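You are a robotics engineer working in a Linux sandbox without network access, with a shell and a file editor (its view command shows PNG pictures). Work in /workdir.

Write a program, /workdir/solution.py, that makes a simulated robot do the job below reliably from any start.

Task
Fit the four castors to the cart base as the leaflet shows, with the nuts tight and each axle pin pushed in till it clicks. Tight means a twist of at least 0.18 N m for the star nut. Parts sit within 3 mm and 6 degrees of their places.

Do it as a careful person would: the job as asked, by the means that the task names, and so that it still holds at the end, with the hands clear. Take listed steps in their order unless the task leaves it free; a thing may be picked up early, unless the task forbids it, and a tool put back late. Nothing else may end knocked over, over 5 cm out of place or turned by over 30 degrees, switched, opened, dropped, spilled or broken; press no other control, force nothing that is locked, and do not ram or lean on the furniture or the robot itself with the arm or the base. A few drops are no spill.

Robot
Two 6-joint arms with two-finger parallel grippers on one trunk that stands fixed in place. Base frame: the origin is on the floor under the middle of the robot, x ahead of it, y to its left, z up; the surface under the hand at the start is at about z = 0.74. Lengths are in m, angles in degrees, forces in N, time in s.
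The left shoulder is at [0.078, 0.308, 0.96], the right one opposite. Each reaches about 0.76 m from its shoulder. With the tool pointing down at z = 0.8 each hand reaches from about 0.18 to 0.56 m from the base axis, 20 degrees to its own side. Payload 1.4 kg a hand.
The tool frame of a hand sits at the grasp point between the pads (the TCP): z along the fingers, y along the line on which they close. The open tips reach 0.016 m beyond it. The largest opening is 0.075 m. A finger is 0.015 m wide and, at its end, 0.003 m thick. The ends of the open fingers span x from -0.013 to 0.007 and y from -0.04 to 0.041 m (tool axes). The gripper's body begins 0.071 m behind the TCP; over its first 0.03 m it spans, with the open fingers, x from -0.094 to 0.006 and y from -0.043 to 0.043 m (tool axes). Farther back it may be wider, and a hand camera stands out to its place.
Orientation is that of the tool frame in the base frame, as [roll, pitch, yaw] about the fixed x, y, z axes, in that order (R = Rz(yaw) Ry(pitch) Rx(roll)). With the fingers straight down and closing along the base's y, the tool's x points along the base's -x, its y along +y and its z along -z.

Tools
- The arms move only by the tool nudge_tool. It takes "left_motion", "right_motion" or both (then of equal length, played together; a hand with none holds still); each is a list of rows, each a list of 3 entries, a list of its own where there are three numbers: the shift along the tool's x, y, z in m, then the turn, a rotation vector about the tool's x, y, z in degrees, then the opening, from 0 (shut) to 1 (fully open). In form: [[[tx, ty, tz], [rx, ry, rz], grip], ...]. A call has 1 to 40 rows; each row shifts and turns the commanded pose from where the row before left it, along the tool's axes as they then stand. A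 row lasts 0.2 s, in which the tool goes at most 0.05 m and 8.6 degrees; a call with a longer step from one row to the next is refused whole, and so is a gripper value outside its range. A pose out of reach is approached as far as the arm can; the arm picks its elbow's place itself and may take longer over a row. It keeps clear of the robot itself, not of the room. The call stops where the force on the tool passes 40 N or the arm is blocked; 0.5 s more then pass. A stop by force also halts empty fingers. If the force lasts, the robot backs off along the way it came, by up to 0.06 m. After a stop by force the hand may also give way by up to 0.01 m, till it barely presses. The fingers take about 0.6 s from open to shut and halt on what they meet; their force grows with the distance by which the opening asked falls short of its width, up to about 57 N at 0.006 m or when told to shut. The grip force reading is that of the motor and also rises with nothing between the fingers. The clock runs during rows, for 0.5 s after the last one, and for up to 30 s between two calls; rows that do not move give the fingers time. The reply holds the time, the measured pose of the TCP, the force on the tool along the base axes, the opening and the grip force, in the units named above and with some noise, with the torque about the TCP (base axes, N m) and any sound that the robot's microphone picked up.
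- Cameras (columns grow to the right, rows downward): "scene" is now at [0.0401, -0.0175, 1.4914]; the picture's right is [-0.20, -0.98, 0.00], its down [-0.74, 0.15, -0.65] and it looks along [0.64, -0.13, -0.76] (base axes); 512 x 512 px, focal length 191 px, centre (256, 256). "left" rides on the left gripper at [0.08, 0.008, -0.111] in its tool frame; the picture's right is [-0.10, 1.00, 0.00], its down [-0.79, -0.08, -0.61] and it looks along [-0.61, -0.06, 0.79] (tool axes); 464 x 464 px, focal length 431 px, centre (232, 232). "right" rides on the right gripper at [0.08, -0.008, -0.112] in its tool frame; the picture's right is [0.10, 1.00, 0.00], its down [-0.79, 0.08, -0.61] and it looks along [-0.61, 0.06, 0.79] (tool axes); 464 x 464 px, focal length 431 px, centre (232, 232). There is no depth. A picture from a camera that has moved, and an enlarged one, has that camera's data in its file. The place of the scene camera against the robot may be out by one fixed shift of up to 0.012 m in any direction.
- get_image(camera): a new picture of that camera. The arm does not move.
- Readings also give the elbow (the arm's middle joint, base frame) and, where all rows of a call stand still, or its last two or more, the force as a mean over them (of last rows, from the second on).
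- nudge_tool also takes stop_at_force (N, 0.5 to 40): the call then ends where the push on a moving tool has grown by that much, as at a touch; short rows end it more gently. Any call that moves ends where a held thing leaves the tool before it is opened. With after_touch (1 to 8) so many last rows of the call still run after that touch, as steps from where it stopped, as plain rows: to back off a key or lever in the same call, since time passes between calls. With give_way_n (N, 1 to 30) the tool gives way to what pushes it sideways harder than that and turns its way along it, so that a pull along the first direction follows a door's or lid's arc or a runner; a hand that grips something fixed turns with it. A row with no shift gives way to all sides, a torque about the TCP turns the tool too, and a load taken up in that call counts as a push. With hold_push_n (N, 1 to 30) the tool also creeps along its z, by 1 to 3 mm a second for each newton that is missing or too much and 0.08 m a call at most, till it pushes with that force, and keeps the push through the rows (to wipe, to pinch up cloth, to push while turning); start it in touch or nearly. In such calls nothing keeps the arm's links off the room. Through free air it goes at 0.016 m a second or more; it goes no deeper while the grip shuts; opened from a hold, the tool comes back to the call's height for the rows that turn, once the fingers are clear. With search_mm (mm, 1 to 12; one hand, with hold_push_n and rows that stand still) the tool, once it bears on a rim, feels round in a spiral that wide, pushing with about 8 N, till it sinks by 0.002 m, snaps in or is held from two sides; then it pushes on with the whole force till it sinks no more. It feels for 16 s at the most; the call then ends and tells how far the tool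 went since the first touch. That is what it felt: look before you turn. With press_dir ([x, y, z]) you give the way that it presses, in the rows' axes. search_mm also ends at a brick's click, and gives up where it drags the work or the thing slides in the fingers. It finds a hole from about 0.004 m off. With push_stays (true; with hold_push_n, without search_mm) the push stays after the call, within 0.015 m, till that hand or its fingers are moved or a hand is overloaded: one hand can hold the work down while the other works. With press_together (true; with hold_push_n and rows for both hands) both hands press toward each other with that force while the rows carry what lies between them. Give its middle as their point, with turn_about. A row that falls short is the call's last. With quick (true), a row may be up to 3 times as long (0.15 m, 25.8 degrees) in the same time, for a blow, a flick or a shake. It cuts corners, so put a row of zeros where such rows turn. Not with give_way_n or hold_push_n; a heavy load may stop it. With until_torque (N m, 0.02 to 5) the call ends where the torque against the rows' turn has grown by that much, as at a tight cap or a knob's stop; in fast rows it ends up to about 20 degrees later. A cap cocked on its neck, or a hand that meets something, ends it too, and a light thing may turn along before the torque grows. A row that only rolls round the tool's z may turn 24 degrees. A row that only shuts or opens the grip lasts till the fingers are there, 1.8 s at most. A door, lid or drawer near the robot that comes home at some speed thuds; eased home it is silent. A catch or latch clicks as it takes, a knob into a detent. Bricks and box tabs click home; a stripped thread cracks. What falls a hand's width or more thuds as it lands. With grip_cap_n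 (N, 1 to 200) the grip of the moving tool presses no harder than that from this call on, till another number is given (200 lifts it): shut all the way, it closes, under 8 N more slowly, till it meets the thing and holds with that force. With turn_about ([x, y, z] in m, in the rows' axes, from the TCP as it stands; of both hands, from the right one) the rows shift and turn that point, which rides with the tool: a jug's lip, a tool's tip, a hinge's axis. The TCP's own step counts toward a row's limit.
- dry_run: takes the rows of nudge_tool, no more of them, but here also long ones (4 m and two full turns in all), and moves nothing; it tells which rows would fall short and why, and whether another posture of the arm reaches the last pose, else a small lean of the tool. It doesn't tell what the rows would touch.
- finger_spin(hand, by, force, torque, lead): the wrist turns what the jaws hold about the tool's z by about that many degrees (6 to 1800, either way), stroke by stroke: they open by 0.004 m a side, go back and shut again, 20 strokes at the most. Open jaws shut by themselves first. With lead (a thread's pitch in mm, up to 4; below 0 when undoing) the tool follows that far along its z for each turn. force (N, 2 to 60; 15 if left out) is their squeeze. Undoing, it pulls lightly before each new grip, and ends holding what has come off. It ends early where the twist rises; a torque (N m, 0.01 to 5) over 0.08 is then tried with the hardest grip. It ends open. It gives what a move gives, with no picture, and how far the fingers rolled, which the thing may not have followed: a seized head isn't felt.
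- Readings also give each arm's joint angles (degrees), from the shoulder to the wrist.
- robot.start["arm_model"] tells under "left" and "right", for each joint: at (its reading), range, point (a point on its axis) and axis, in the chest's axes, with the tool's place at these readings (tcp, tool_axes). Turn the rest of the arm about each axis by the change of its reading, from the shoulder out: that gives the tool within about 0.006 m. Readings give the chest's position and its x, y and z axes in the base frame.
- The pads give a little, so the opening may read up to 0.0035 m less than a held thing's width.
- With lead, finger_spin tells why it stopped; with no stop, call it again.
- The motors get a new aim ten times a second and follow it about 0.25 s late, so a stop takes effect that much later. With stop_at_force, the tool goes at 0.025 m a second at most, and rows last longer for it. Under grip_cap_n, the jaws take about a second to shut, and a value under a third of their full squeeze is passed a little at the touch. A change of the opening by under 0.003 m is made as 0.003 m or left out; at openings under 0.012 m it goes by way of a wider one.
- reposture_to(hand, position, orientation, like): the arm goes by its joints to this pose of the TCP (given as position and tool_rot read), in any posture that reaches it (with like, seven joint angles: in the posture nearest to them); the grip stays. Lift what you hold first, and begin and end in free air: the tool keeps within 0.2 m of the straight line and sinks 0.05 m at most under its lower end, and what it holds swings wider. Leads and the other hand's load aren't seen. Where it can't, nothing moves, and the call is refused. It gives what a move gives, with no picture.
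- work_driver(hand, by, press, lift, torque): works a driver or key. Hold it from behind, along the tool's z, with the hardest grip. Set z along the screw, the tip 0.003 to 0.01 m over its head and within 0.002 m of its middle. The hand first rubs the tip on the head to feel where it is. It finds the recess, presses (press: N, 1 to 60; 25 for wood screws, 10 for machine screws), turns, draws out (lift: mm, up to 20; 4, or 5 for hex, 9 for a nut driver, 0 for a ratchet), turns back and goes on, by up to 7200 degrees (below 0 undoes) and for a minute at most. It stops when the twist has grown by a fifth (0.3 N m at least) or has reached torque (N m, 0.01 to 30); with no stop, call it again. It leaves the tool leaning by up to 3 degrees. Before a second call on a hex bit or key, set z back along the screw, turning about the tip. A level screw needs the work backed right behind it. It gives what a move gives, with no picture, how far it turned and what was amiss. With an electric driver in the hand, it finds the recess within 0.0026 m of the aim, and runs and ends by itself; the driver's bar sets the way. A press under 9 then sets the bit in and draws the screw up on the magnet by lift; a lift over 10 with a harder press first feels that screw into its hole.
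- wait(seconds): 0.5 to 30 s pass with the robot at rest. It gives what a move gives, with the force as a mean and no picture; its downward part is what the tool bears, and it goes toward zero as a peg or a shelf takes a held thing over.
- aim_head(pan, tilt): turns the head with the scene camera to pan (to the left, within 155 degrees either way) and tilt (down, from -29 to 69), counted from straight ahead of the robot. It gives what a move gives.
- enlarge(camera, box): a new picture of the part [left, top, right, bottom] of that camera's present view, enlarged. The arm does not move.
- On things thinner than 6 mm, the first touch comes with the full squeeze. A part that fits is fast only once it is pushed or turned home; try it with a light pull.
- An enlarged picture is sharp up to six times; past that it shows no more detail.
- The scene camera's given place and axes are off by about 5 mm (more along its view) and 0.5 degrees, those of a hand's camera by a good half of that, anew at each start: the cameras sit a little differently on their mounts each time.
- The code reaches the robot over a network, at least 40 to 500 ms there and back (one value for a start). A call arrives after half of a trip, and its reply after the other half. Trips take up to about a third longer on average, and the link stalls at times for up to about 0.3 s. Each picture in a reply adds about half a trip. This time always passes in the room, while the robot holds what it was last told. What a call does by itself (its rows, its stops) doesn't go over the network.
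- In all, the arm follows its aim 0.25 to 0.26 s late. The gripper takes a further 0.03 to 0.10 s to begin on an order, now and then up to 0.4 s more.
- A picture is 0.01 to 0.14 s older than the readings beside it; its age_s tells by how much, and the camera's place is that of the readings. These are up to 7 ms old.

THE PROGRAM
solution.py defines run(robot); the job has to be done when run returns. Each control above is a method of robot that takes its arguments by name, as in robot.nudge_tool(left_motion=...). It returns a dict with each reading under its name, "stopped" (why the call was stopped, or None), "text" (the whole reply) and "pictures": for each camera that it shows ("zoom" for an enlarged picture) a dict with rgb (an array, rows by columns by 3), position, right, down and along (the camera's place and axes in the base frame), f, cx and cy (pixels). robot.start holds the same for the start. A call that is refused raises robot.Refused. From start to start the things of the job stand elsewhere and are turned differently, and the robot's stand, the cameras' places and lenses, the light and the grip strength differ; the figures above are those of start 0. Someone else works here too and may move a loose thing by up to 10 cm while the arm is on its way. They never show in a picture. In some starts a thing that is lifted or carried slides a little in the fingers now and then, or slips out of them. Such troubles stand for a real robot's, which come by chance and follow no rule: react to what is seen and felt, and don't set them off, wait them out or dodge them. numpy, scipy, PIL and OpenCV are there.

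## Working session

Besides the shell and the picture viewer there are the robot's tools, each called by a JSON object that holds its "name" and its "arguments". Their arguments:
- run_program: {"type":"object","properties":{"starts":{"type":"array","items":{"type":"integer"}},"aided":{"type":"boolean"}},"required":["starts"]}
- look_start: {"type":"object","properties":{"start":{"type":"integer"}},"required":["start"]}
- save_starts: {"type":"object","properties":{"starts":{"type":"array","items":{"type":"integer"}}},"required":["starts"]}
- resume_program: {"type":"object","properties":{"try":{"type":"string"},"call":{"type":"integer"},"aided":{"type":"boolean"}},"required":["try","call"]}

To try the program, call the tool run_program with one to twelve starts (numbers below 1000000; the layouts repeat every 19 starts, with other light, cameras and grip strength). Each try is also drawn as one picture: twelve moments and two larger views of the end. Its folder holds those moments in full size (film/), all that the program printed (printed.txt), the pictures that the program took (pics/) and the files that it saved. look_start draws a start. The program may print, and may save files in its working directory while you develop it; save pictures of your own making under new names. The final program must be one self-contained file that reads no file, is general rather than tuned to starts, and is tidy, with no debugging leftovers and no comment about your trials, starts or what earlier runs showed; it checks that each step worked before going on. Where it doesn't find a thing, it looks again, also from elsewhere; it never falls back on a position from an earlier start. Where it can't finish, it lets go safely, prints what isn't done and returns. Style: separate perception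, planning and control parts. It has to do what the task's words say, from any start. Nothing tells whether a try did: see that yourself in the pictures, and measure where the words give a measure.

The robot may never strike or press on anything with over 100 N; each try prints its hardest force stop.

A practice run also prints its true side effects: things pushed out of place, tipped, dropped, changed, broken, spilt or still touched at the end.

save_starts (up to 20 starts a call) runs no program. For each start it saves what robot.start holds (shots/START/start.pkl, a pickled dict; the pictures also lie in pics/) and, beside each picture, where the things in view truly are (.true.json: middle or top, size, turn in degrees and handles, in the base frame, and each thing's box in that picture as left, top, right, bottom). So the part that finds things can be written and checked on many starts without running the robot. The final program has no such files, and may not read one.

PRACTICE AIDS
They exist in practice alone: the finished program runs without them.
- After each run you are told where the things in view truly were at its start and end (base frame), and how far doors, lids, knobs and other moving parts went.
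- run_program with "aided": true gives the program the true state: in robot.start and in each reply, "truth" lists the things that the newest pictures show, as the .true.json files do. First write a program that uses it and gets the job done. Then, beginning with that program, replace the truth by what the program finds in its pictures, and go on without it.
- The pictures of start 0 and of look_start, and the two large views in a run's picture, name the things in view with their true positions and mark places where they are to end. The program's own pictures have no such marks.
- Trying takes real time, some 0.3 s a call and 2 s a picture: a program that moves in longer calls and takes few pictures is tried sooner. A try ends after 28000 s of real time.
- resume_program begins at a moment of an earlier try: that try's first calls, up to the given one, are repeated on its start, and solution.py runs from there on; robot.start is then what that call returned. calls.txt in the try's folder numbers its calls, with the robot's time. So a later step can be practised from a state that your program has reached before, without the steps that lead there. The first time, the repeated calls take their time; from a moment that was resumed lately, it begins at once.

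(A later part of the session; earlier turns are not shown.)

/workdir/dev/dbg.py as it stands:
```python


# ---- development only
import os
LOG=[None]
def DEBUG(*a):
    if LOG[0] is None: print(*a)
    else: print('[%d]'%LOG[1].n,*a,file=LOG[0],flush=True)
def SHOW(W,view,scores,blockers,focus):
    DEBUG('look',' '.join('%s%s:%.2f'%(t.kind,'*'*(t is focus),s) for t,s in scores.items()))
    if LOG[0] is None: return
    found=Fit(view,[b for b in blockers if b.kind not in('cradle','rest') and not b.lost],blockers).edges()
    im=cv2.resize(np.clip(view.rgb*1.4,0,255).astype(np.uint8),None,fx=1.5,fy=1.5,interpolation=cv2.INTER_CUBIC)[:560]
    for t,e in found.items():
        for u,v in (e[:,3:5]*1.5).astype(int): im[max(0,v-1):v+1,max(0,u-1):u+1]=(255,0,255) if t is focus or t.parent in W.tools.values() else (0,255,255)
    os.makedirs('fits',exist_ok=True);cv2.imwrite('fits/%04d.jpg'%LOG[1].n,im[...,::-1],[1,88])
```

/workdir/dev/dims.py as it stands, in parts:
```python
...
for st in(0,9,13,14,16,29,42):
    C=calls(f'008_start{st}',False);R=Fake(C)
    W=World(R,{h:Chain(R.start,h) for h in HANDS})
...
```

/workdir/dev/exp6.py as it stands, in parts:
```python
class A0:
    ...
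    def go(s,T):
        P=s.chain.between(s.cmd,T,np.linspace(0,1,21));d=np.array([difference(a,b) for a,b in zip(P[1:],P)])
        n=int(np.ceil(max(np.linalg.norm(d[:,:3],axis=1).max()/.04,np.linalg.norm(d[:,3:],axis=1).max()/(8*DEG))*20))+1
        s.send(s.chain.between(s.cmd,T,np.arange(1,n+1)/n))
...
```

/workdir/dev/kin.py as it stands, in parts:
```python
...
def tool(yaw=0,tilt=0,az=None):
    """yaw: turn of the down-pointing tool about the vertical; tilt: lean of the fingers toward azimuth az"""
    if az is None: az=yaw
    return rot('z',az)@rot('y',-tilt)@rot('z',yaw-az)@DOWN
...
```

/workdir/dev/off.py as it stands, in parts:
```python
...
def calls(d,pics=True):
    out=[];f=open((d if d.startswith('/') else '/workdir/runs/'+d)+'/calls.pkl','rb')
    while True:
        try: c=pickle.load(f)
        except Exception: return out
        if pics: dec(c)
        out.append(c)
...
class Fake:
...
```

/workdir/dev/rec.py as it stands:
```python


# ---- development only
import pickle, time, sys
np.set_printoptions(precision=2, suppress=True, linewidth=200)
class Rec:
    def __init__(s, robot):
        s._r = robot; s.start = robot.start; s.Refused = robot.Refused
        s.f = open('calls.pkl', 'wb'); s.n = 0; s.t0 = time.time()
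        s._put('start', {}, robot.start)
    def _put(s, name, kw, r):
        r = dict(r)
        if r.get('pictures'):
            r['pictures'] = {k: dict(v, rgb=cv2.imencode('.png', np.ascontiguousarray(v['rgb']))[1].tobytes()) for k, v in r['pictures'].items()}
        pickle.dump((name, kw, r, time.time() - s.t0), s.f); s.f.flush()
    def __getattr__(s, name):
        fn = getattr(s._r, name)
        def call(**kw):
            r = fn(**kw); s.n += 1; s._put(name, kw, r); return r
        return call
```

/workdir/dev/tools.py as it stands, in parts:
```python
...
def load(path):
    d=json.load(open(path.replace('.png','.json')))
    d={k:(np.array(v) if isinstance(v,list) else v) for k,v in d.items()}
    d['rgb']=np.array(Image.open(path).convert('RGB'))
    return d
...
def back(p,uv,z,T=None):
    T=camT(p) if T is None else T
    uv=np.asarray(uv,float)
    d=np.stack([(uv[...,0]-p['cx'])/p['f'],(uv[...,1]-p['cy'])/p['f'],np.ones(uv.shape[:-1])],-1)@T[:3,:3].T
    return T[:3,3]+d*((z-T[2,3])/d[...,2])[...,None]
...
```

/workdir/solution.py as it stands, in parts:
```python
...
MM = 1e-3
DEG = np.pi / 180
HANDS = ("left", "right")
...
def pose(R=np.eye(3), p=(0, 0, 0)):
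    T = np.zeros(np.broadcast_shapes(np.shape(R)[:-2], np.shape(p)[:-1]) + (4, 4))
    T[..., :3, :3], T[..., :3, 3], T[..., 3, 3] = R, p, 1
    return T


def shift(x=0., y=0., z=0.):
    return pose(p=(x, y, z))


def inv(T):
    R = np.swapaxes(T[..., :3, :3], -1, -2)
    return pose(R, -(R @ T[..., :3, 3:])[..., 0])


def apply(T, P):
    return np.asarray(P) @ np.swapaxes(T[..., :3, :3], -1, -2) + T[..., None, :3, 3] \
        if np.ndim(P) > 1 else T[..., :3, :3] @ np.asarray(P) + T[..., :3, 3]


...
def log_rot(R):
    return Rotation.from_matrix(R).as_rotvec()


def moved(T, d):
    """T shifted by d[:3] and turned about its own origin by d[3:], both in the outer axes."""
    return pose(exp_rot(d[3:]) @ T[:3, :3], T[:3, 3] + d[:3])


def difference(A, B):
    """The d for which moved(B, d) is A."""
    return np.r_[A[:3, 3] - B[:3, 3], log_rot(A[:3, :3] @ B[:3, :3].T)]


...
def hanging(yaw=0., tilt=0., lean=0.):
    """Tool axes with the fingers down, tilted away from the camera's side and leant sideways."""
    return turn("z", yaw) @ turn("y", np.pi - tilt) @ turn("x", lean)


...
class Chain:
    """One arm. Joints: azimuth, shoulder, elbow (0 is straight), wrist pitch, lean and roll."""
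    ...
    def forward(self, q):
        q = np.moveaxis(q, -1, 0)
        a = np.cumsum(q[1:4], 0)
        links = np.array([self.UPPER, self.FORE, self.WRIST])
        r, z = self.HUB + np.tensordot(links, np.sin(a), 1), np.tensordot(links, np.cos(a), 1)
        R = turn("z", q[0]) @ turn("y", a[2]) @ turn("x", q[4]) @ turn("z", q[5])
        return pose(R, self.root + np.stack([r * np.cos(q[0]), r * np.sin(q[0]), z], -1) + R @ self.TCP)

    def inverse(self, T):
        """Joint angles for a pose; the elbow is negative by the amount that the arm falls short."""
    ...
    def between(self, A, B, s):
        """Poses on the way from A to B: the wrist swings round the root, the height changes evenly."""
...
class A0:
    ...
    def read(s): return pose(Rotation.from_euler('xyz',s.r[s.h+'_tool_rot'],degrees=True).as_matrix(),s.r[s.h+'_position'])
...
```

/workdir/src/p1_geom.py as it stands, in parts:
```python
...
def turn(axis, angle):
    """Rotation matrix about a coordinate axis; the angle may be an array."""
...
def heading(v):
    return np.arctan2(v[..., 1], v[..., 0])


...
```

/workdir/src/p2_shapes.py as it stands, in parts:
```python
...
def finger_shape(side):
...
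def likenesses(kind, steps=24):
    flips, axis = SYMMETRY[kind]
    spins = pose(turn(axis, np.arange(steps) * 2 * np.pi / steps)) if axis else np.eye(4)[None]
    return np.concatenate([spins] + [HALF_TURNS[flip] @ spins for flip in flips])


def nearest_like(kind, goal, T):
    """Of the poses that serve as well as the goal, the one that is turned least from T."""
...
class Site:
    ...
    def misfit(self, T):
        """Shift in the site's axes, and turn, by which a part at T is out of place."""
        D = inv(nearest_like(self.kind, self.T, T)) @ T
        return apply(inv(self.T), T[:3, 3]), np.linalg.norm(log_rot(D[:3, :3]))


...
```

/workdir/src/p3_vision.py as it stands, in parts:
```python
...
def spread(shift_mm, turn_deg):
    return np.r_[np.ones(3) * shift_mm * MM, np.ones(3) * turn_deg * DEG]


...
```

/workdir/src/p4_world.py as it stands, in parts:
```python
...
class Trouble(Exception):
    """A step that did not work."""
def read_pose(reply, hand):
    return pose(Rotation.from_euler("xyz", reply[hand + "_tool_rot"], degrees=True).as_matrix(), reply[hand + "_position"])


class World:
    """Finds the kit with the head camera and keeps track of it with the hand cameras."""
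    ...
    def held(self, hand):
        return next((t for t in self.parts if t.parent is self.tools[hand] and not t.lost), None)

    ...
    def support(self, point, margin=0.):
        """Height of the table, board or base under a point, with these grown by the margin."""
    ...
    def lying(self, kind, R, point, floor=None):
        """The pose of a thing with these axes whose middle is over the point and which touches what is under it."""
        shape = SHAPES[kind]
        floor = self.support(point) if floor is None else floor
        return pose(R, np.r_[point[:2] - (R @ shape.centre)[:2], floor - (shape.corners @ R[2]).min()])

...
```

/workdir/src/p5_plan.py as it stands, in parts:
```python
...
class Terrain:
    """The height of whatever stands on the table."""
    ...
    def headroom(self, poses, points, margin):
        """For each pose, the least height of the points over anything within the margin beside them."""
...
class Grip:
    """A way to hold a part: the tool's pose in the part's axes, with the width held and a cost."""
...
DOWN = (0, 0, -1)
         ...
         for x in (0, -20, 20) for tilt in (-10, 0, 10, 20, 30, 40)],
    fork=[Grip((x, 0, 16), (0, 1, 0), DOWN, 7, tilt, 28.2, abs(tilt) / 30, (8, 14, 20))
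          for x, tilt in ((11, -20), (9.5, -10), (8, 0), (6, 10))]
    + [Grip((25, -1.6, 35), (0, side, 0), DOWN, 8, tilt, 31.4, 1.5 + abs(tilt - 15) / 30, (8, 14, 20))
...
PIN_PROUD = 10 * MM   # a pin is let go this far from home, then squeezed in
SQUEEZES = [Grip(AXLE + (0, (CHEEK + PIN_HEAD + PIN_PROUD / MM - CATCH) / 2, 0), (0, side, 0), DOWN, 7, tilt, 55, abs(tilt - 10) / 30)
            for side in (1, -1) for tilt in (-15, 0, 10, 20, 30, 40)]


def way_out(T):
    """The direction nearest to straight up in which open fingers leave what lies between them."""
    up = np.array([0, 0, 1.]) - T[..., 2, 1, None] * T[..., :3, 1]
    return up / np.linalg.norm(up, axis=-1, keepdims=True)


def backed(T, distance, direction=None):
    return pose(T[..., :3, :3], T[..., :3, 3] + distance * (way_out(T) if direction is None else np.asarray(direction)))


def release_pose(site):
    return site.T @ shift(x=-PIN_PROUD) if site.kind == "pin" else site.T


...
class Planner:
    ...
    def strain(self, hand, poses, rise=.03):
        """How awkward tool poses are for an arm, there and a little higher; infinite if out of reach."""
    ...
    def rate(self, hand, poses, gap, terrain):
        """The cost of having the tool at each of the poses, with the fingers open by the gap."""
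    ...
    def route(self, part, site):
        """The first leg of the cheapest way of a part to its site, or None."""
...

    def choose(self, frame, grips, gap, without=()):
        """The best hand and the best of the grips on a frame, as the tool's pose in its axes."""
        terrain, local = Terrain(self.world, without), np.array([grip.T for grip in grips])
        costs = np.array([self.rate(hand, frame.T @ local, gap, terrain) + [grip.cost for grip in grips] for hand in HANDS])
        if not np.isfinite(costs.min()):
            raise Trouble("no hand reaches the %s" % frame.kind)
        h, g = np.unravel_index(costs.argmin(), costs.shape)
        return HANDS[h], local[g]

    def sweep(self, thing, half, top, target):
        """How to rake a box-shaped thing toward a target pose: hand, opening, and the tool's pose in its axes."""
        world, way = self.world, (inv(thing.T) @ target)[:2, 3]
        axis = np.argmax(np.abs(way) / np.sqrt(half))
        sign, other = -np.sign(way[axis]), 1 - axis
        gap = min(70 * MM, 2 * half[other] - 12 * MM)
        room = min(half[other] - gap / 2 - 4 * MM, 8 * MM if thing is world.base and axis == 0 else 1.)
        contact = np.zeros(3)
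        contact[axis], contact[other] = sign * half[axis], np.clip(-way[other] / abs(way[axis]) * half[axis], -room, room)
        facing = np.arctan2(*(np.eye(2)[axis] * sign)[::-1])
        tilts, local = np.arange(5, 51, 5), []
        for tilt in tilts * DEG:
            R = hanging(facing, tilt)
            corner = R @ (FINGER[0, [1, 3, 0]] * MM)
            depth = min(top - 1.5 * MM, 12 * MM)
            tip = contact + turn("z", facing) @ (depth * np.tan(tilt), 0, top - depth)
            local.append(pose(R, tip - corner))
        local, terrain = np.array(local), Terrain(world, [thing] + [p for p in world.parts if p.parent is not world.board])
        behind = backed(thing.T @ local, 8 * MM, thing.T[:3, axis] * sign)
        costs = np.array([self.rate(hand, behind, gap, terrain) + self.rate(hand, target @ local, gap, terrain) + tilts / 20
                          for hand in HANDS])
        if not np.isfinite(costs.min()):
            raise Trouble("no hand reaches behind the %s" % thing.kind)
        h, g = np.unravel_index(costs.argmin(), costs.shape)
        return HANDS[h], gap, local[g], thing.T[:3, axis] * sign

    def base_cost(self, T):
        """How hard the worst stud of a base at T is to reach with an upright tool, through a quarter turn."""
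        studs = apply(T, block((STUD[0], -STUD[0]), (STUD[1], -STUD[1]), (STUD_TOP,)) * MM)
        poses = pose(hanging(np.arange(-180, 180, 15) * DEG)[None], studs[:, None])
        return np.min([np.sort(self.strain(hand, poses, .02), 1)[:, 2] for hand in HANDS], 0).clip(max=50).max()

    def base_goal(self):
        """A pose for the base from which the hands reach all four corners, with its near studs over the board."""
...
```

```bash
cd /workdir && python3 - <<'E'
s=open('/workdir/src/p5_plan.py').read()
s=s.replace('''Grip((x, 0, 16), (0, 1, 0), DOWN, 7, tilt, 28.2, abs(tilt) / 30, (8, 14, 20))
          for x, tilt in ((11, -20), (9.5, -10), (8, 0), (6, 10))]''','''Grip((x, 0, 16), (0, -1, 0), DOWN, 7, tilt, 28.2, abs(tilt) / 30, (8, 14, 20))
          for x, tilt in ((9.5, -20), (9, -10), (6.5, 0), (4, 10))]''')
open('/workdir/src/p5_plan.py','w').write(s)
E
cat > src/p6_arm.py <<'E'


# ---------------------------------------------------------------- control: one arm

class Arm:
    """Moves a tool to true poses, making up for the joints' offsets and friction."""
    FULL_GAP = .075
    STRIDE, TWIST = .035, 7.5 * DEG   # the most that one row moves

    def __init__(self, robot, hand, tool):
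        self.robot, self.hand, self.tool, self.chain = robot, hand, tool, tool.chain
        self.note(robot.start)
        self.aim, self.opening, self.parked = self.read, min(self.gap, self.FULL_GAP), False

    def note(self, reply):
        self.read, self.gap = read_pose(reply, self.hand), reply[self.hand + "_finger_gap"]
        self.tool.q = self.chain.inverse(self.read)
        return reply

    def joints(self, T):
        """The readings at which the tool is truly at T, or as near as the joints allow."""
        low = self.chain.LOW + np.array([1, 1, 8, 1, 1, 1]) * DEG
        return np.clip(self.chain.inverse(T) - self.tool.offset, low, self.chain.HIGH - DEG)

    def play(self, poses, openings=None, **options):
        """Commands a pose for each row; tells whether all rows ran."""
        self.parked, rows = False, []
        for T, opening in zip(poses, [self.opening] * len(poses) if openings is None else openings):
            step = inv(self.aim) @ T
            rows.append([step[:3, 3].tolist(), (log_rot(step[:3, :3]) / DEG).tolist(), float(opening / self.FULL_GAP)])
            self.aim, self.opening = T, opening
        for first in range(0, len(rows), 40):
            reply = self.note(self.robot.nudge_tool(**{self.hand + "_motion": rows[first:first + 40]}, **options))
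            if reply["stopped"] or "now the measured" in reply["text"] or "out of reach" in reply["text"]:
                DEBUG("STOP", reply["stopped"], reply["text"][:400])
                self.aim = self.read
                return False
        return True

    def paced(self, start, joints, stride):
        """Evenly timed poses along a path of joint angles."""
        joints = np.r_[start[None], np.reshape(joints, (-1, 6))]
        poses = self.chain.forward(joints)
        steps = np.array([difference(a, b) for a, b in zip(poses[1:], poses)])
        time = np.r_[0, np.cumsum(np.maximum(np.linalg.norm(steps[:, :3], axis=1) / stride,
                                             np.linalg.norm(steps[:, 3:], axis=1) / self.TWIST) + 1e-9)]
        ticks = np.linspace(0, time[-1], int(time[-1]) + 2)[1:]
        return list(self.chain.forward(np.array([np.interp(ticks, time, column) for column in joints.T]).T))

    def follow(self, *stretches, stride=STRIDE, **options):
        """Goes along each run of true poses in turn, pausing for a row between them."""
        rows, at = [], self.chain.inverse(self.aim)
        for poses in stretches:
            joints = self.joints(poses)
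            rows += rows[-1:] + self.paced(at, joints, stride)
            at = joints[-1]
        return self.play(rows, **options)

    def line(self, start, end):
        d = difference(end, start)
        return np.array([moved(start, s * d) for s in np.linspace(.125, 1, 8)])

    def slide(self, T, stride=STRIDE):
        """Goes straight to a pose near by."""
        return self.follow(self.line(self.tool.T, T), stride=stride)

    def set_gap(self, gap, rows=4):
        return self.play([self.aim] * rows, [min(gap, self.FULL_GAP)] * rows)

    def nudge(self, change):
        """Changes the commanded joint angles by a little."""
        aim = self.chain.inverse(self.aim)
        return self.play(self.paced(aim, aim + change, .008))

    def glide(self, goal, direction, start, end, step=4 * MM, lag=None):
        """Closes in on a goal along a line, from one distance to another, in short steps that each correct the last.

        Every joint keeps moving one way, so its friction stays the same. With a lag it ends where the
        tool is held back by that much. Gives the distance that is left."""
        distances = np.linspace(start, end, max(1, round(abs(start - end) / step)) + 1)
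        wanted = self.joints(backed(goal, distances[:, None], direction))
        stuck = np.zeros(6)
        for k in range(1, len(distances)):
            before = self.tool.q
            error, ahead = wanted[k - 1] - before, wanted[k] - wanted[k - 1]
            still = np.abs(ahead) < .08 * DEG
            change = ahead + np.where(still, .8, .6) * error + stuck * still * np.sign(error) * .08 * DEG
            ran = self.nudge(change)
            error = wanted[k] - self.tool.q
            stuck = (np.abs(self.tool.q - before) < .07 * DEG) & (np.abs(error) > .08 * DEG)
            left = (self.tool.T[:3, 3] - goal[:3, 3]) @ direction
            DEBUG("  glide %.1f left %.1f" % (distances[k] / MM, left / MM), difference(self.tool.T, backed(goal, left, direction)) / spread(1, 1), "q", error / DEG, "u", (self.chain.inverse(self.aim) - self.tool.q) / DEG)
            if not ran or lag and left - distances[k] > lag:
                break
        return left

    def spin(self, **options):
        reply = self.note(self.robot.finger_spin(hand=self.hand, **options))
        self.aim, self.opening = self.read, self.gap
        return reply
E
cat > src/p7_job.py <<'E'


# ---------------------------------------------------------------- control: the job

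GATES = dict(pad=STUD_TOP * MM - BASE_TOP, fork=(STUD_TOP - PAD_THICK) * MM - BASE_TOP, wheel=36 * MM,
             nut=(STUD_TOP - PAD_THICK - PLATE_THICK) * MM - BASE_TOP, pin=PIN_SHAFT * MM - PIN_PROUD)   # where parts first meet
UP = np.array([0, 0, 1.])


class Job:
    def __init__(self, robot):
        self.world = World(robot, {hand: Chain(robot.start, hand) for hand in HANDS})
        self.planner = Planner(self.world)
        self.arms = {hand: Arm(robot, hand, self.world.tools[hand]) for hand in HANDS}

    # -- getting about

    def look(self, arm, sought=None):
        return self.world.look(arm.hand, arm.gap, sought)

    def travel(self, arm, goal, gap=None):
        """Takes the tool to a pose over everything in the way, with the other arm drawn back."""
        for other in self.arms.values():
            if other is not arm:
                self.park(other)
        self.carry(arm, goal, gap)

    def carry(self, arm, goal, gap=None):
        start = arm.tool.T
        way = self.planner.way(arm.hand, goal, max(arm.gap, gap or 0))
        if way[0, 2, 3] > start[2, 3] + 5 * MM and not arm.follow(arm.line(start, way[0])):
            raise Trouble("the hand was stopped as it rose")
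        arm.opening = arm.opening if gap is None else gap
        if not arm.follow(way, arm.line(way[-1], goal), stride=.025 if self.world.held(arm.hand) else arm.STRIDE):
            raise Trouble("the hand was stopped on its way")

    def park(self, arm):
        if arm.parked:
            return
        azimuth = (40 if arm.hand == "left" else -35) * DEG
        goal = pose(hanging(azimuth), np.r_[arm.chain.root[:2] + .14 * np.array([np.cos(azimuth), np.sin(azimuth)]), .94])
        if self.world.board.lost:
            arm.follow(arm.chain.between(arm.tool.T, goal, np.linspace(0, 1, 21)))
        else:
            self.carry(arm, goal)
        arm.parked = True

    def survey(self):
        for arm in self.arms.values():
            self.park(arm)
        self.world.survey()

    def close_in(self, arm, goal, direction, start, end, sought=None):
        """Comes down a line to a distance from a goal, which is measured anew half way."""
        middle = max(start - 16 * MM, (start + end) / 2)
        arm.glide(goal(), direction, start, middle)
        self.look(arm, sought)
        return arm.glide(goal(), direction, middle, end)

    def hover(self, arm, thing, local, gap, height):
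        """Brings open fingers over a place on a loose thing; tells whether the thing is still where it was."""
        before = thing.T
        self.travel(arm, backed(before @ local, height), gap)
        self.look(arm, thing)
        if thing.lost:
            self.world.mirages.append((thing.kind, apply(before, thing.shape.centre)))
            raise Trouble("a %s is no longer where it was" % thing.kind)
        change = difference(nearest_like(thing.kind, thing.T, before), before)
        DEBUG("hover change", change / spread(1, 1))
        return np.linalg.norm(change[:3]) < .012 and np.linalg.norm(change[3:]) < 8 * DEG

    # -- raking

    def rake(self, thing, half, top, target):
        """Draws a box-shaped thing over the board with the tips of the open fingers."""
        for _ in range(3):
            hand, gap, local, outward = self.planner.sweep(thing, half, top, target)
            arm = self.arms[hand]
            if self.hover(arm, thing, local, gap, .06):
                break

        def behind():
            return backed(thing.T @ local, 7 * MM, outward)

        arm.slide(backed(behind(), 30 * MM, UP))
        self.close_in(arm, behind, UP, 30 * MM, 0, thing)
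        path = arm.line(behind(), target @ local)
        start = arm.tool.T
        for T in path:
            arm.nudge(arm.joints(T) - arm.tool.q)
            DEBUG("  rake", difference(arm.tool.T, T) / spread(1, 1))
        self.world.lay(thing, moved(target, np.r_[(arm.tool.T[:3, 3] - path[-1][:3, 3]) * (1, 1, 0), 0, 0, 0]), 5, 4)
        clear = backed(arm.tool.T, 6 * MM, outward)
        arm.follow(arm.line(arm.tool.T, clear), arm.line(clear, backed(clear, .06, UP)))
        self.look(arm, thing)
        DEBUG("raked", thing.kind, difference(thing.T, target) / spread(1, 1))

    def bring_base(self):
        base = self.world.base
        for _ in range(3):
            goal = self.planner.base_goal()
            DEBUG("base", base.T[:2, 3], self.planner.base_cost(base.T), "goal", goal[:2, 3], self.planner.base_cost(goal))
            if self.planner.base_cost(base.T) < self.planner.base_cost(goal) + 1.5:
                return
            self.rake(base, BASE_HALF, BASE_TOP, goal)

    def bring_pad(self, pad):
        board = self.world.board.T
        x, y, _ = apply(inv(board), pad.T[:3, 3])
        self.rake(pad, np.array([.052, .025]), PAD_THICK * MM, shift(x=min(-.04, -x)) @ pad.T)

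    # -- taking and leaving parts

    def take(self, part, site):
        """Picks a part up for the first leg of its way to a site."""
        for _ in range(4):
            leg = self.planner.route(part, site)
            if leg is None:
                if part.kind != "pad":
                    raise Trouble("no hand reaches a %s" % part.kind)
                self.bring_pad(part)
                continue
            arm = self.arms[leg.hand]
            planned = part.T
            if self.hover(arm, part, leg.take, leg.grip.opening, .06):
                break
        else:
            raise Trouble("a %s can't be got at" % part.kind)

        def goal():
            return nearest_like(part.kind, part.T, planned) @ leg.take

        direction = way_out(goal())
        arm.slide(backed(goal(), 28 * MM))
        self.close_in(arm, goal, direction, 28 * MM, 0, part)
        arm.set_gap(0, 5)
        DEBUG("gripped", part.kind, "gap %.1f" % (arm.gap / MM))
        if not -4.5 * MM < arm.gap - leg.grip.width < 4 * MM:
            arm.set_gap(leg.grip.opening)
            arm.slide(backed(arm.tool.T, .05))
            raise Trouble("the fingers did not close on the %s" % part.kind)
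        found = nearest_like(part.kind, part.T, planned)
        like = min(likenesses(part.kind), key=lambda L: np.abs(L @ leg.grip.T - leg.take)[:3, :3].sum())
        slack = (inv(arm.tool.T) @ found @ leg.take)[:3, 3] * (1, 0, 1)
        part.put(arm.tool.T @ shift(*slack) @ inv(like @ leg.grip.T) @ inv(found) @ part.T, arm.tool, spread((1.5, .4, 1.5), (2, 4, 2)))
        part.score = SURE
        if not arm.slide(backed(arm.tool.T, .03), .012):
            raise Trouble("the %s did not come up" % part.kind)
        self.check_hold(arm, part, leg.grip)
        return leg

    def check_hold(self, arm, part, grip):
        score = self.look(arm)[part]
        DEBUG("held", part.kind, "%.2f" % score, "gap %.1f" % (arm.gap / MM), "vs grip", difference(nearest_like(part.kind, part.local, inv(grip.T)), inv(grip.T)) / spread(1, 1))
        if arm.gap < grip.width - 6 * MM:
            part.lost = True
            raise Trouble("the %s slipped out" % part.kind)

    def tool_goal(self, arm, part, place, leave):
        """The tool's pose at which the held part is at a place, as near to the planned pose as may be."""
        return nearest_like(part.kind, place, place @ leave @ part.local) @ inv(part.local)

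    def let_go(self, arm, grip):
        arm.set_gap(grip.opening)
        return arm.tool.T

    def put_down(self, arm, part, leg):
        world = self.world
        place = inv(world.base.T) @ leg.goal

        def goal():
            return self.tool_goal(arm, part, world.base.T @ place, leg.leave)

        self.travel(arm, backed(goal(), 25 * MM, UP))
        self.check_hold(arm, part, leg.grip)
        arm.glide(goal(), UP, 25 * MM, -1.5 * MM, lag=2.5 * MM)
        T = part.T
        self.let_go(arm, leg.grip)
        world.lay(part, world.lying(part.kind, T[:3, :3] if part.kind == "pin" else nearest_like(part.kind, leg.goal, T)[:3, :3], apply(T, part.shape.centre)))
        arm.slide(backed(arm.tool.T, .045))
        self.look(arm, part)

    # -- fitting parts

    def enter(self, arm, part, site, leg):
        """Brings a held part to its site and into it; gives the distance that it stays short."""
        gate = GATES[part.kind]

        def goal():
            return self.tool_goal(arm, part, release_pose(site), leg.leave)

        direction = -site.T[:3, 0] if part.kind == "pin" else UP
        self.travel(arm, backed(backed(goal(), gate + 28 * MM, direction), 15 * MM, UP))
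        self.check_hold(arm, part, leg.grip)
        for attempt in range(4):
            arm.slide(backed(goal(), gate + 28 * MM, direction), .012)
            self.close_in(arm, goal, direction, gate + 28 * MM, gate + 1.5 * MM)
            self.look(arm)
            DEBUG("gate", part.kind, site.misfit(part.T)[0] / MM, site.misfit(part.T)[1] / DEG)
            end = gate - 4 * MM if part.kind == "nut" else -1.5 * MM
            left = arm.glide(goal(), direction, gate + 1.5 * MM, end, 3 * MM, 3.5 * MM)
            self.look(arm)
            DEBUG("entered", part.kind, "left %.1f" % (left / MM), site.misfit(part.T)[0] / MM, site.misfit(part.T)[1] / DEG)
            left = (part.T[:3, 3] - release_pose(site)[:3, 3]) @ direction
            if part.kind == "nut" or left < 3 * MM:
                return left
            arm.slide(backed(goal(), gate + 40 * MM, direction), .012)
        raise Trouble("the %s does not go on" % part.kind)

    def fit(self, arm, part, site, leg):
        self.enter(arm, part, site, leg)
        if part.kind == "nut":
            self.tighten(arm, part, site)
        T = part.T
        self.let_go(arm, leg.grip)
        part.put(T if part.kind == "pin" else nearest_like(part.kind, site.T, T), site.parent, spread(1.5, 2))
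        site.part = part
        arm.slide(backed(arm.tool.T, .045))
        score = self.look(arm).get(part, 0)
        DEBUG("placed", part.kind, "%.2f" % score, site.misfit(part.T)[0] / MM, site.misfit(part.T)[1] / DEG)
        if part.kind == "pin":
            self.squeeze(site)

    def tighten(self, arm, part, site):
        for _ in range(4):
            reply = arm.spin(by=720, force=15, torque=.25, lead=1.5)
            DEBUG("spin", reply["stopped"], reply["text"])
            self.look(arm)
            DEBUG("nut", site.misfit(part.T)[0] / MM, site.misfit(part.T)[1] / DEG)
            if reply["stopped"]:
                break

    def squeeze(self, site):
        fork, pin = site.parent, site.part
        hand, local = self.planner.choose(fork, SQUEEZES, 72 * MM)
        arm = self.arms[hand]
        self.travel(arm, backed(fork.T @ local, .045), 72 * MM)
        self.look(arm)
        direction = way_out(fork.T @ local)
        arm.slide(backed(fork.T @ local, 28 * MM))
        self.close_in(arm, lambda: fork.T @ local, direction, 28 * MM, 0)
        home = arm.chain.forward(arm.chain.inverse(arm.aim) + arm.joints(fork.T @ shift(y=-PIN_PROUD / 2) @ local) - arm.tool.q)
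        arm.play([arm.aim] * 3 + list(arm.line(arm.aim, home)[1::2]) + [home] * 3, [.064, .058, .055, .052, .049, .046, .043, .03, 0, 0])
        DEBUG("squeezed gap %.1f" % (arm.gap / MM), arm.robot.wait(seconds=.5)["text"][:0])
        arm.set_gap(65 * MM)
        pin.put(nearest_like("pin", site.T, pin.T), fork, spread(1.5, 2))
        arm.slide(backed(arm.tool.T, .05))
        self.look(arm)
        DEBUG("pin home", site.misfit(pin.T)[0] / MM)

    # -- the whole

    def fill(self, site):
        world, part = self.world, None
        for _ in range(8):
            try:
                if part is None or part.lost:
                    if any(p.lost for p in world.parts if p.kind == site.kind):
                        self.survey()
                    loose = [p for p in world.parts if p.kind == site.kind and not p.lost and p.parent is world.board]
                    part = min(loose, key=lambda p: p.T[0, 3])
                leg = self.take(part, site)
                if leg.final:
                    return self.fit(self.arms[leg.hand], part, site, leg)
                self.put_down(self.arms[leg.hand], part, leg)
            except Trouble as trouble:
                DEBUG("TROUBLE", trouble)
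                if any(world.held(hand) for hand in HANDS):
                    raise
        raise Trouble("no %s could be fitted" % site.kind)

    def assemble(self):
        self.survey()
        self.bring_base()
        for site in sorted(self.world.sites, key=lambda s: (STEPS.index(s.kind), -round(s.T[0, 3], 1), s.T[1, 3])):
            if WANTED(self, site):
                self.fill(site)
E
cat > dev/main.py <<'E'
import traceback
def WANTED(job,site):
    ok=site.kind in KINDS and (SITES is None or (int(site.T[0,3]>job.world.base.T[0,3]),int(site.T[1,3]>job.world.base.T[1,3])) in SITES)
    if ok: DEBUG('=====',site.kind,site.corner,site.T[:2,3]);CHECKPOINT(job)
    return ok
def CHECKPOINT(job):
    r=job.world.robot;job.world.robot=None
    for a in job.arms.values(): a.robot=None
    try: open('state_%04d.pkl'%r.n,'wb').write(dumps(job))
    except Exception as e: DEBUG('nocheck',e)
    job.world.robot=r
    for a in job.arms.values(): a.robot=r
import io,types
class PK(pickle.Pickler):
    def persistent_id(s,o):
        if isinstance(o,type) and globals().get(o.__name__) is o and o.__module__==Job.__module__: return ('c',o.__name__)
        if isinstance(o,Shape):
            for k,v in SHAPES.items():
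                if v is o: return ('s',k)
            return ('f',int(np.sign(o.centre[1])))
class UP_(pickle.Unpickler):
    def persistent_load(s,p): return globals()[p[1]] if p[0]=='c' else SHAPES[p[1]] if p[0]=='s' else finger_shape(p[1])
def dumps(o):
    if o.world.wide is not None: o.world.wide.maps={};o.world.wide.rgb=None;o.world.wide.slopes=None
    f=io.BytesIO();PK(f).dump(o);return f.getvalue()
def restore(path,robot):
    job=UP_(open(path,'rb')).load();job.world.robot=robot
    for a in job.arms.values(): a.robot=robot
    return job
def run(robot):
    robot=Rec(robot);LOG[:]=[open('log.txt','w'),robot]
    try:
        if STATE:
            robot.n=int(STATE[-8:-4]);job=restore(STATE,robot)
            for site in sorted(job.world.sites, key=lambda s: (STEPS.index(s.kind), -round(s.T[0, 3], 1), s.T[1, 3])):
                if site.part is None and WANTED(job,site): job.fill(site)
        else:
            job=Job(robot);job.assemble()
        CHECKPOINT(job)
        for a in job.arms.values(): job.park(a)
        print('done',robot.n,'calls %.0f s'%(time.time()-robot.t0))
    except Exception:
        DEBUG(traceback.format_exc());print(robot.n,traceback.format_exc()[-300:])
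E
cat > build.sh <<'E'
#!/bin/bash
# build.sh KINDS SITES STATE
cd /workdir; cat src/p*.py dev/rec.py dev/dbg.py > solution.py
echo "KINDS=${1:-STEPS}; SITES=${2:-None}; STATE=${3:-None}" >> solution.py; cat dev/main.py >> solution.py; python3 -m py_compile solution.py
E
chmod +x build.sh
cat > /tmp/s.py <<'E'
exec(open('/workdir/dev/off.py').read())
for d in sys.argv[1:]:
    C=calls('008_start'+d,False);F=Fake(C);F.queue=[C[4]];F.aim_head=lambda **k:0
    J=Job(F);W=J.world;P=J.planner;W.survey()
    t=time.time();g=P.base_goal();print('goal',W.base.T[:2,3],g[:2,3],P.base_cost(g),time.time()-t)
    try: h,gap,l,o=P.sweep(W.base,BASE_HALF,BASE_TOP,g);print(h,gap,l[:3,3],np.arccos(-l[2,2])/DEG)
    except Trouble as e: print(e)
    W.lay(W.base,g)
    for k in STEPS:
        parts=sorted([p for p in W.parts if p.kind==k and not p.lost],key=lambda p:p.T[0,3])
        for site,p in zip(sorted([s for s in W.sites if s.kind==k],key=lambda s:(-round(s.T[0,3],1),s.T[1,3])),parts):
            t=time.time();print(p.T[:2,3],'->',site.T[:2,3],end=' ');leg=P.route(p,site)
            if time.time()-t>2: print('slow',time.time()-t)
            p.put(site.T,site.parent,0);site.part=p
E
python3 /tmp/s.py 0 2>&1 | cut -c1-200
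```

```text
adopt board 1 0 [0.65 0.65 0.65 0.65 0.42]
adopt base 1 0 [0.52 0.52 0.51 0.51 0.27 0.26 0.26 0.24]
adopt pad 4 0 [0.83 0.83 0.83 0.82 0.82 0.82 0.82 0.82]
adopt fork 4 0 [0.7  0.7  0.69 0.69 0.69 0.69 0.68 0.68]
adopt wheel 4 0 [0.74 0.74 0.74 0.73 0.73 0.73 0.73 0.73]
adopt pin 4 0 [0.77 0.77 0.77 0.77 0.77 0.77 0.59 0.59]
adopt nut 4 0 [0.74 0.74 0.74 0.73 0.73 0.73 0.73 0.71]
goal [ 0.55 -0.08] [ 0.43 -0.1 ] 2.4044722805692045 0.08458590507507324
right 0.07 [0.11 0.01 0.03] 50.0
[0.38 0.29] -> [ 0.5 -0.2] route pad (1, -1) start 0.0 end 0.0 total 6.1 left 2 10 61
[0.49 0.3 ] -> [ 0.51 -0.  ] route pad (1, 1) start 0.0 end 0.7 total 1.4 left 9 20 0
[0.57 0.3 ] -> [ 0.35 -0.  ] route pad (-1, 1) start 0.4 end 0.0 total 0.4 left 2 10 0
[0.65 0.3 ] -> [ 0.35 -0.2 ] route pad (-1, -1) start inf end 0.0 total inf left 0 -10 0
[0.4  0.16] -> [ 0.5 -0.2] route fork (1, -1) start 0.0 end 0.0 total 4.7 right 6 30 0
[0.49 0.16] -> [0.51 0.  ] route fork (1, 1) start 0.0 end 1.4 total 2.9 left 9 30 0
[0.57 0.16] -> [0.35 0.  ] route fork (-1, 1) start 1.8 end 0.0 total 1.8 left 2 0 0
[0.65 0.16] -> [ 0.35 -0.2 ] route fork (-1, -1) start 4.6 end 0.0 total 11.1 left 3 10 40
[ 0.47 -0.47] -> [ 0.5  -0.17] route nut (1, -1) start 0.0 end 0.0 total 0.0 right 2 0 0
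[ 0.55 -0.47] -> [ 0.51 -0.03] route nut (1, 1) start 0.2 end 0.7 total 1.0 right 2 0 0
[ 0.56 -0.55] -> [ 0.35 -0.17] route nut (-1, -1) start 0.7 end 0.0 total 2.5 right 2 0 0
[ 0.7  -0.33] -> [ 0.35 -0.03] route nut (-1, 1) start inf end 0.0 total inf left 0 -30 0
[ 0.4 -0.3] -> [ 0.5  -0.23] route wheel (1, -1) start 0.0 end 0.0 total 0.0 right 2 15 0
[ 0.48 -0.3 ] -> [0.51 0.03] route wheel (1, 1) start 0.8 end 0.2 total 1.2 right 2 15 0
[ 0.56 -0.3 ] -> [0.35 0.03] route wheel (-1, 1) start 0.0 end 0.1 total 0.1 right 2 15 0
[ 0.65 -0.3 ] -> [ 0.35 -0.23] route wheel (-1, -1) start 0.3 end 0.0 total 0.8 right 4 35 0
[ 0.4  -0.39] -> [ 0.52 -0.23] route pin (1, -1) start 0.1 end 0.1 total 6.5 right 2 10 20
[ 0.48 -0.39] -> [0.49 0.03] route pin (1, 1) start 0.1 end 0.4 total 0.7 right 4 30 0
[ 0.56 -0.39] -> [ 0.36 -0.23] route pin (-1, -1) start 0.1 end 0.1 total 6.6 right 3 20 270
[ 0.65 -0.39] -> [0.34 0.03] route pin (-1, 1) start 0.4 end 0.5 total 0.9 right 4 30 0
```

```bash
cd /workdir && python3 - <<'E'
s=open('/workdir/src/p5_plan.py').read()
i=s.index('    def sweep(');j=s.index('    def base_cost(')
s=s[:i]+'''    def sweep(self, part, gap):
        """How to rake a part nearer with the open fingertips: the hand, their pose behind it, and the way they go."""
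        world, best = self.world, (np.inf,)
        terrain, others = Terrain(world), Terrain(world, [part])
        middle = np.r_[part.middle[:2], max(world.support(part.middle), world.board.T[2, 3]) + 2 * MM]
        outline = part.shape.rows[::3, :3]
        for hand in HANDS:
            radial = heading(middle - world.tools[hand].chain.root)
            for aside in np.arange(-30, 31, 10) * DEG:
                outward = turn("z", radial + aside)[:, 0]
                free = others.headroom(backed(part.T, -np.arange(1, 16)[:, None] * .01, outward), outline, 3 * MM) > -2 * MM
                length = .01 * np.argmin(np.r_[free, False])
                tilts = np.arange(10, 53, 3)[:, None] * DEG
                R = hanging(radial + aside, tilts)
                beyond = np.arange(0, .08, .003)[:, None]
                poses = pose(R, middle + beyond * outward - R @ (FINGER[0, [1, 3, 0]] * MM))
                cost = self.rate(hand, poses, gap, terrain) + 3 * tilts + 20 * beyond[:, 0] + 2 * abs(aside) - 40 * min(length, .1)
                at = np.unravel_index(cost.argmin(), cost.shape)
                if length > .015 and cost[at] < best[0]:
                    best = cost[at], hand, poses[at], -outward * (length + .004)
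        if not np.isfinite(best[0]):
            raise Trouble("no hand reaches behind a %s" % part.kind)
        return best[1:]

'''+s[j:]
s=s.replace('''    def choose(self, frame, grips, gap, without=()):
        """The best hand and the best of the grips on a frame, as the tool's pose in its axes."""
        terrain, local = Terrain(self.world, without), np.array([grip.T for grip in grips])
        costs = np.array([self.rate(hand, frame.T @ local, gap, terrain) + [grip.cost for grip in grips] for hand in HANDS])
''','''    def choose(self, frame, grips, then=None):
        """The best hand and the best of the grips on a thing that may then be moved to another pose."""
        terrain, local = Terrain(self.world), np.array([grip.T for grip in grips])
        costs = np.array([self.rate(hand, frame.T @ local, grips[0].opening, terrain) + [grip.cost for grip in grips]
                          + (0 if then is None else self.strain(hand, then @ local)) for hand in HANDS])
''').replace('''        return HANDS[h], local[g]
''','''        return HANDS[h], grips[g]
''')
s=s.replace('''DOWN, 7, tilt, 55, abs(tilt - 10) / 30)
            for side in (1, -1) for tilt in (-15, 0, 10, 20, 30, 40)]
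''','''DOWN, 7, tilt, 55, abs(tilt - 10) / 30)
            for side in (1, -1) for tilt in (-15, 0, 10, 20, 30, 40)]
BASE_GRIPS = [Grip((x * STUD[0], y * (STUD[1] + PEG[1]) / 2, PEG_TOP - 4), (0, -x, 0), DOWN, 5.5, tilt, 66, abs(tilt - 15) / 30)
              for x in (1, -1) for y in (1, -1) for tilt in (5, 15, 25, 35)]   # a stud and its peg between the fingers
''')
open('/workdir/src/p5_plan.py','w').write(s)
s=open('/workdir/src/p7_job.py').read()
i=s.index('    # -- raking');j=s.index('    # -- taking and leaving')
s=s[:i]+'''    # -- bringing things within reach

    def rake(self, part):
        """Draws a part nearer over the board with the tips of the open fingers."""
        gap = dict(pad=40, nut=12).get(part.kind, 20) * MM
        for _ in range(3):
            hand, behind, way = self.planner.sweep(part, gap)
            arm, local = self.arms[hand], inv(part.T) @ behind
            if self.hover(arm, part, local, gap, .05):
                break
        arm.slide(backed(part.T @ local, 28 * MM, UP))
        self.close_in(arm, lambda: part.T @ local, UP, 28 * MM, 0, part)
        length = min(np.linalg.norm(way), .11)
        outward, start = -way / np.linalg.norm(way), arm.tool.T
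        arm.glide(backed(part.T @ local, -length, outward), outward, length, 0, .012)
        self.world.lay(part, backed(part.T, 6 * MM - length, outward), 8, 10)
        clear = backed(arm.tool.T, 6 * MM, outward)
        arm.follow(arm.line(arm.tool.T, clear), arm.line(clear, backed(clear, .06, UP)))
        self.look(arm, part)

    def bring_base(self):
        """Draws the base, by a stud and its peg, to where the hands reach all of its corners."""
        base = self.world.base
        for _ in range(3):
            goal = self.planner.base_goal()
            DEBUG("base", base.T[:2, 3], self.planner.base_cost(base.T), "goal", goal[:2, 3], self.planner.base_cost(goal))
            if self.planner.base_cost(base.T) < self.planner.base_cost(goal) + 1.5:
                return
            hand, grip = self.planner.choose(base, BASE_GRIPS, goal)
            arm = self.arms[hand]
            if not self.hover(arm, base, grip.T, grip.opening, .07):
                continue
            arm.slide(backed(base.T @ grip.T, 35 * MM, UP))
            self.look(arm, base)
            self.close_in(arm, lambda: base.T @ grip.T, UP, 35 * MM, 0, base)
            arm.set_gap(0, 5)
            DEBUG("base gap", arm.gap / MM)
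            if abs(arm.gap - grip.width) < 5 * MM:
                held = inv(base.T) @ arm.tool.T
                goal = nearest_like("base", goal, base.T)
                for T in list(arm.line(arm.tool.T, goal @ held)) + [goal @ held]:
                    arm.nudge(arm.joints(T) - arm.tool.q)
                    DEBUG("  drag", difference(arm.tool.T, T) / spread(1, 1), "u", (arm.chain.inverse(arm.aim) - arm.tool.q) / DEG)
                arm.nudge(arm.tool.q - arm.chain.inverse(arm.aim))
                now = arm.tool.T @ inv(held)
                self.world.lay(base, self.world.lying("base", turn("z", heading(now[:3, 0])), now[:3, 3], base.T[2, 3]), 5, 3)
            arm.set_gap(grip.opening)
            arm.slide(backed(arm.tool.T, .06, UP))
            self.look(arm, base)
            DEBUG("dragged", difference(base.T, goal) / spread(1, 1))

'''+s[j:]
s=s.replace('''                if part.kind != "pad":
                    raise Trouble("no hand reaches a %s" % part.kind)
                self.bring_pad(part)
''','''                self.rake(part)
''').replace('''        hand, local = self.planner.choose(fork, SQUEEZES, 72 * MM)
        arm = self.arms[hand]
''','''        hand, grip = self.planner.choose(fork, SQUEEZES)
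        arm, local = self.arms[hand], grip.T
''')
open('/workdir/src/p7_job.py','w').write(s)
s=open('/tmp/s.py').read()
s=s.replace("h,gap,l,o=P.sweep(W.base,BASE_HALF,BASE_TOP,g);print(h,gap,l[:3,3],np.arccos(-l[2,2])/DEG)","h,gr=P.choose(W.base,BASE_GRIPS,g);print(h,gr.tilt,(W.base.T@gr.T)[:3,3])")
s=s.replace("            p.put(site.T","""            if leg is None:
                try: h,b,w=P.sweep(p,.04 if k=='pad' else .012);print('   sweep',h,b[:3,3],np.arccos(-b[2,2])/DEG,w)
                except Trouble as e: print('   ',e)
            p.put(site.T""")
open('/tmp/s.py','w').write(s)
E
export OMP_NUM_THREADS=1; (python3 /tmp/s.py 0 1 2 7 9 42 >/tmp/o1 & python3 /tmp/s.py 12 13 14 16 18 29 >/tmp/o2; wait) 2>&1; cat /tmp/o1 /tmp/o2 | grep -E "^goal|^left|^right|inf|sweep|no hand|total 1[3-9]" | cut -c1-130
```

```text
goal [ 0.55 -0.08] [ 0.43 -0.1 ] 2.404472280109097 0.08329033851623535
right 15 [ 0.47 -0.18  0.79]
[0.65 0.3 ] -> [ 0.35 -0.2 ] route pad (-1, -1) start inf end 0.0 total inf left 0 -10 0
   sweep left [0.69 0.3  0.77] 40.000000000000014 [-0.15  0.   -0.  ]
[ 0.7  -0.33] -> [ 0.35 -0.03] route nut (-1, 1) start inf end 0.0 total inf left 0 -30 0
    no hand reaches behind a nut
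goal [ 0.56 -0.11] [ 0.43 -0.11] 0.7222774296754234 0.07504749298095703
right 15 [ 0.48 -0.21  0.79]
[0.65 0.29] -> [ 0.35 -0.02] route pad (-1, 1) start inf end 0.0 total inf left 0 -10 0
   sweep left [0.68 0.29 0.77] 40.000000000000014 [-0.15  0.   -0.  ]
goal [0.56 0.09] [0.42 0.13] 0.22564408252338683 0.07345271110534668
left 15 [0.48 0.19 0.79]
[ 0.66 -0.16] -> [0.34 0.19] route nut (-1, 1) start inf end 0.0 total inf left 0 -30 0
    no hand reaches behind a nut
goal [0.54 0.03] [0.42 0.03] 0.35418364936715313 0.07223677635192871
left 15 [0.46 0.12 0.79]
[0.64 0.4 ] -> [0.34 0.12] route pad (-1, 1) start inf end 0.0 total inf left 0 -10 0
   sweep left [0.68 0.41 0.77] 40.000000000000014 [-0.15 -0.03 -0.  ]
goal [ 0.56 -0.02] [ 0.43 -0.  ] 0.5010097348400072 0.07625412940979004
right 15 [ 0.48 -0.12  0.79]
[0.7  0.34] -> [0.36 0.1 ] route pad (-1, 1) start inf end 0.0 total inf left 0 -10 0
   sweep left [0.74 0.36 0.77] 51.99999999999999 [-0.1  -0.03 -0.  ]
[ 0.7  -0.37] -> [0.36 0.07] route nut (-1, 1) start inf end 0.0 total inf left 0 -30 0
   sweep right [ 0.73 -0.37  0.77] 51.99999999999999 [-0.15 -0.01 -0.  ]
goal [ 0.56 -0.03] [ 0.43 -0.01] 0.4979946797907698 0.0773012638092041
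right 15 [ 0.47 -0.13  0.79]
[ 0.68 -0.25] -> [ 0.35 -0.08] route nut (-1, -1) start inf end 0.0 total inf left 0 -30 0
    no hand reaches behind a nut
[ 0.75 -0.31] -> [0.35 0.06] route nut (-1, 1) start inf end 0.0 total inf left 0 -30 0
    no hand reaches behind a nut
goal [ 0.56 -0.06] [ 0.44 -0.02] 2.7042546653530426 0.08281469345092773
right 15 [ 0.49 -0.16  0.79]
[0.66 0.34] -> [0.36 0.08] route pad (-1, 1) start inf end 0.0 total inf left 0 -10 0
   sweep left [0.69 0.34 0.77] 43.0 [-0.15 -0.01 -0.  ]
goal [ 0.55 -0.03] [ 0.42 -0.01] 0.2724973178967658 0.07524847984313965
right 15 [ 0.47 -0.13  0.79]
[0.68 0.37] -> [0.34 0.09] route pad (-1, 1) start inf end 0.0 total inf left 0 -10 0
   sweep left [0.73 0.38 0.77] 51.99999999999999 [-0.15 -0.04 -0.  ]
[0.77 0.22] -> [0.34 0.06] route nut (-1, 1) start inf end 0.0 total inf left 0 -30 0
    no hand reaches behind a nut
goal [ 0.55 -0.04] [ 0.43 -0.02] 0.46882326428095494 0.06972718238830566
right 15 [ 0.47 -0.13  0.79]
goal [0.55 0.01] [0.42 0.01] 0.3702548897072275 0.07088780403137207
left 15 [0.47 0.11 0.79]
[0.67 0.4 ] -> [0.35 0.11] route pad (-1, 1) start inf end 0.0 total inf left 0 -10 0
   sweep left [0.72 0.42 0.77] 51.99999999999999 [-0.12 -0.04 -0.  ]
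goal [0.55 0.02] [0.43 0.01] 0.3348278858156702 0.07639813423156738
left 15 [0.47 0.12 0.79]
[ 0.68 -0.2 ] -> [ 0.35 -0.06] route nut (-1, -1) start inf end 0.0 total inf left 0 -30 0
    no hand reaches behind a nut
[ 0.75 -0.29] -> [0.35 0.08] route nut (-1, 1) start inf end 0.0 total inf left 0 -30 0
    no hand reaches behind a nut
goal [0.54 0.07] [0.41 0.1 ] 0.321275010695668 0.08027315139770508
left 15 [0.46 0.17 0.79]
```

```bash
cd /workdir && ./build.sh STEPS "[(0,1)]"
```

```text
(no output)
```

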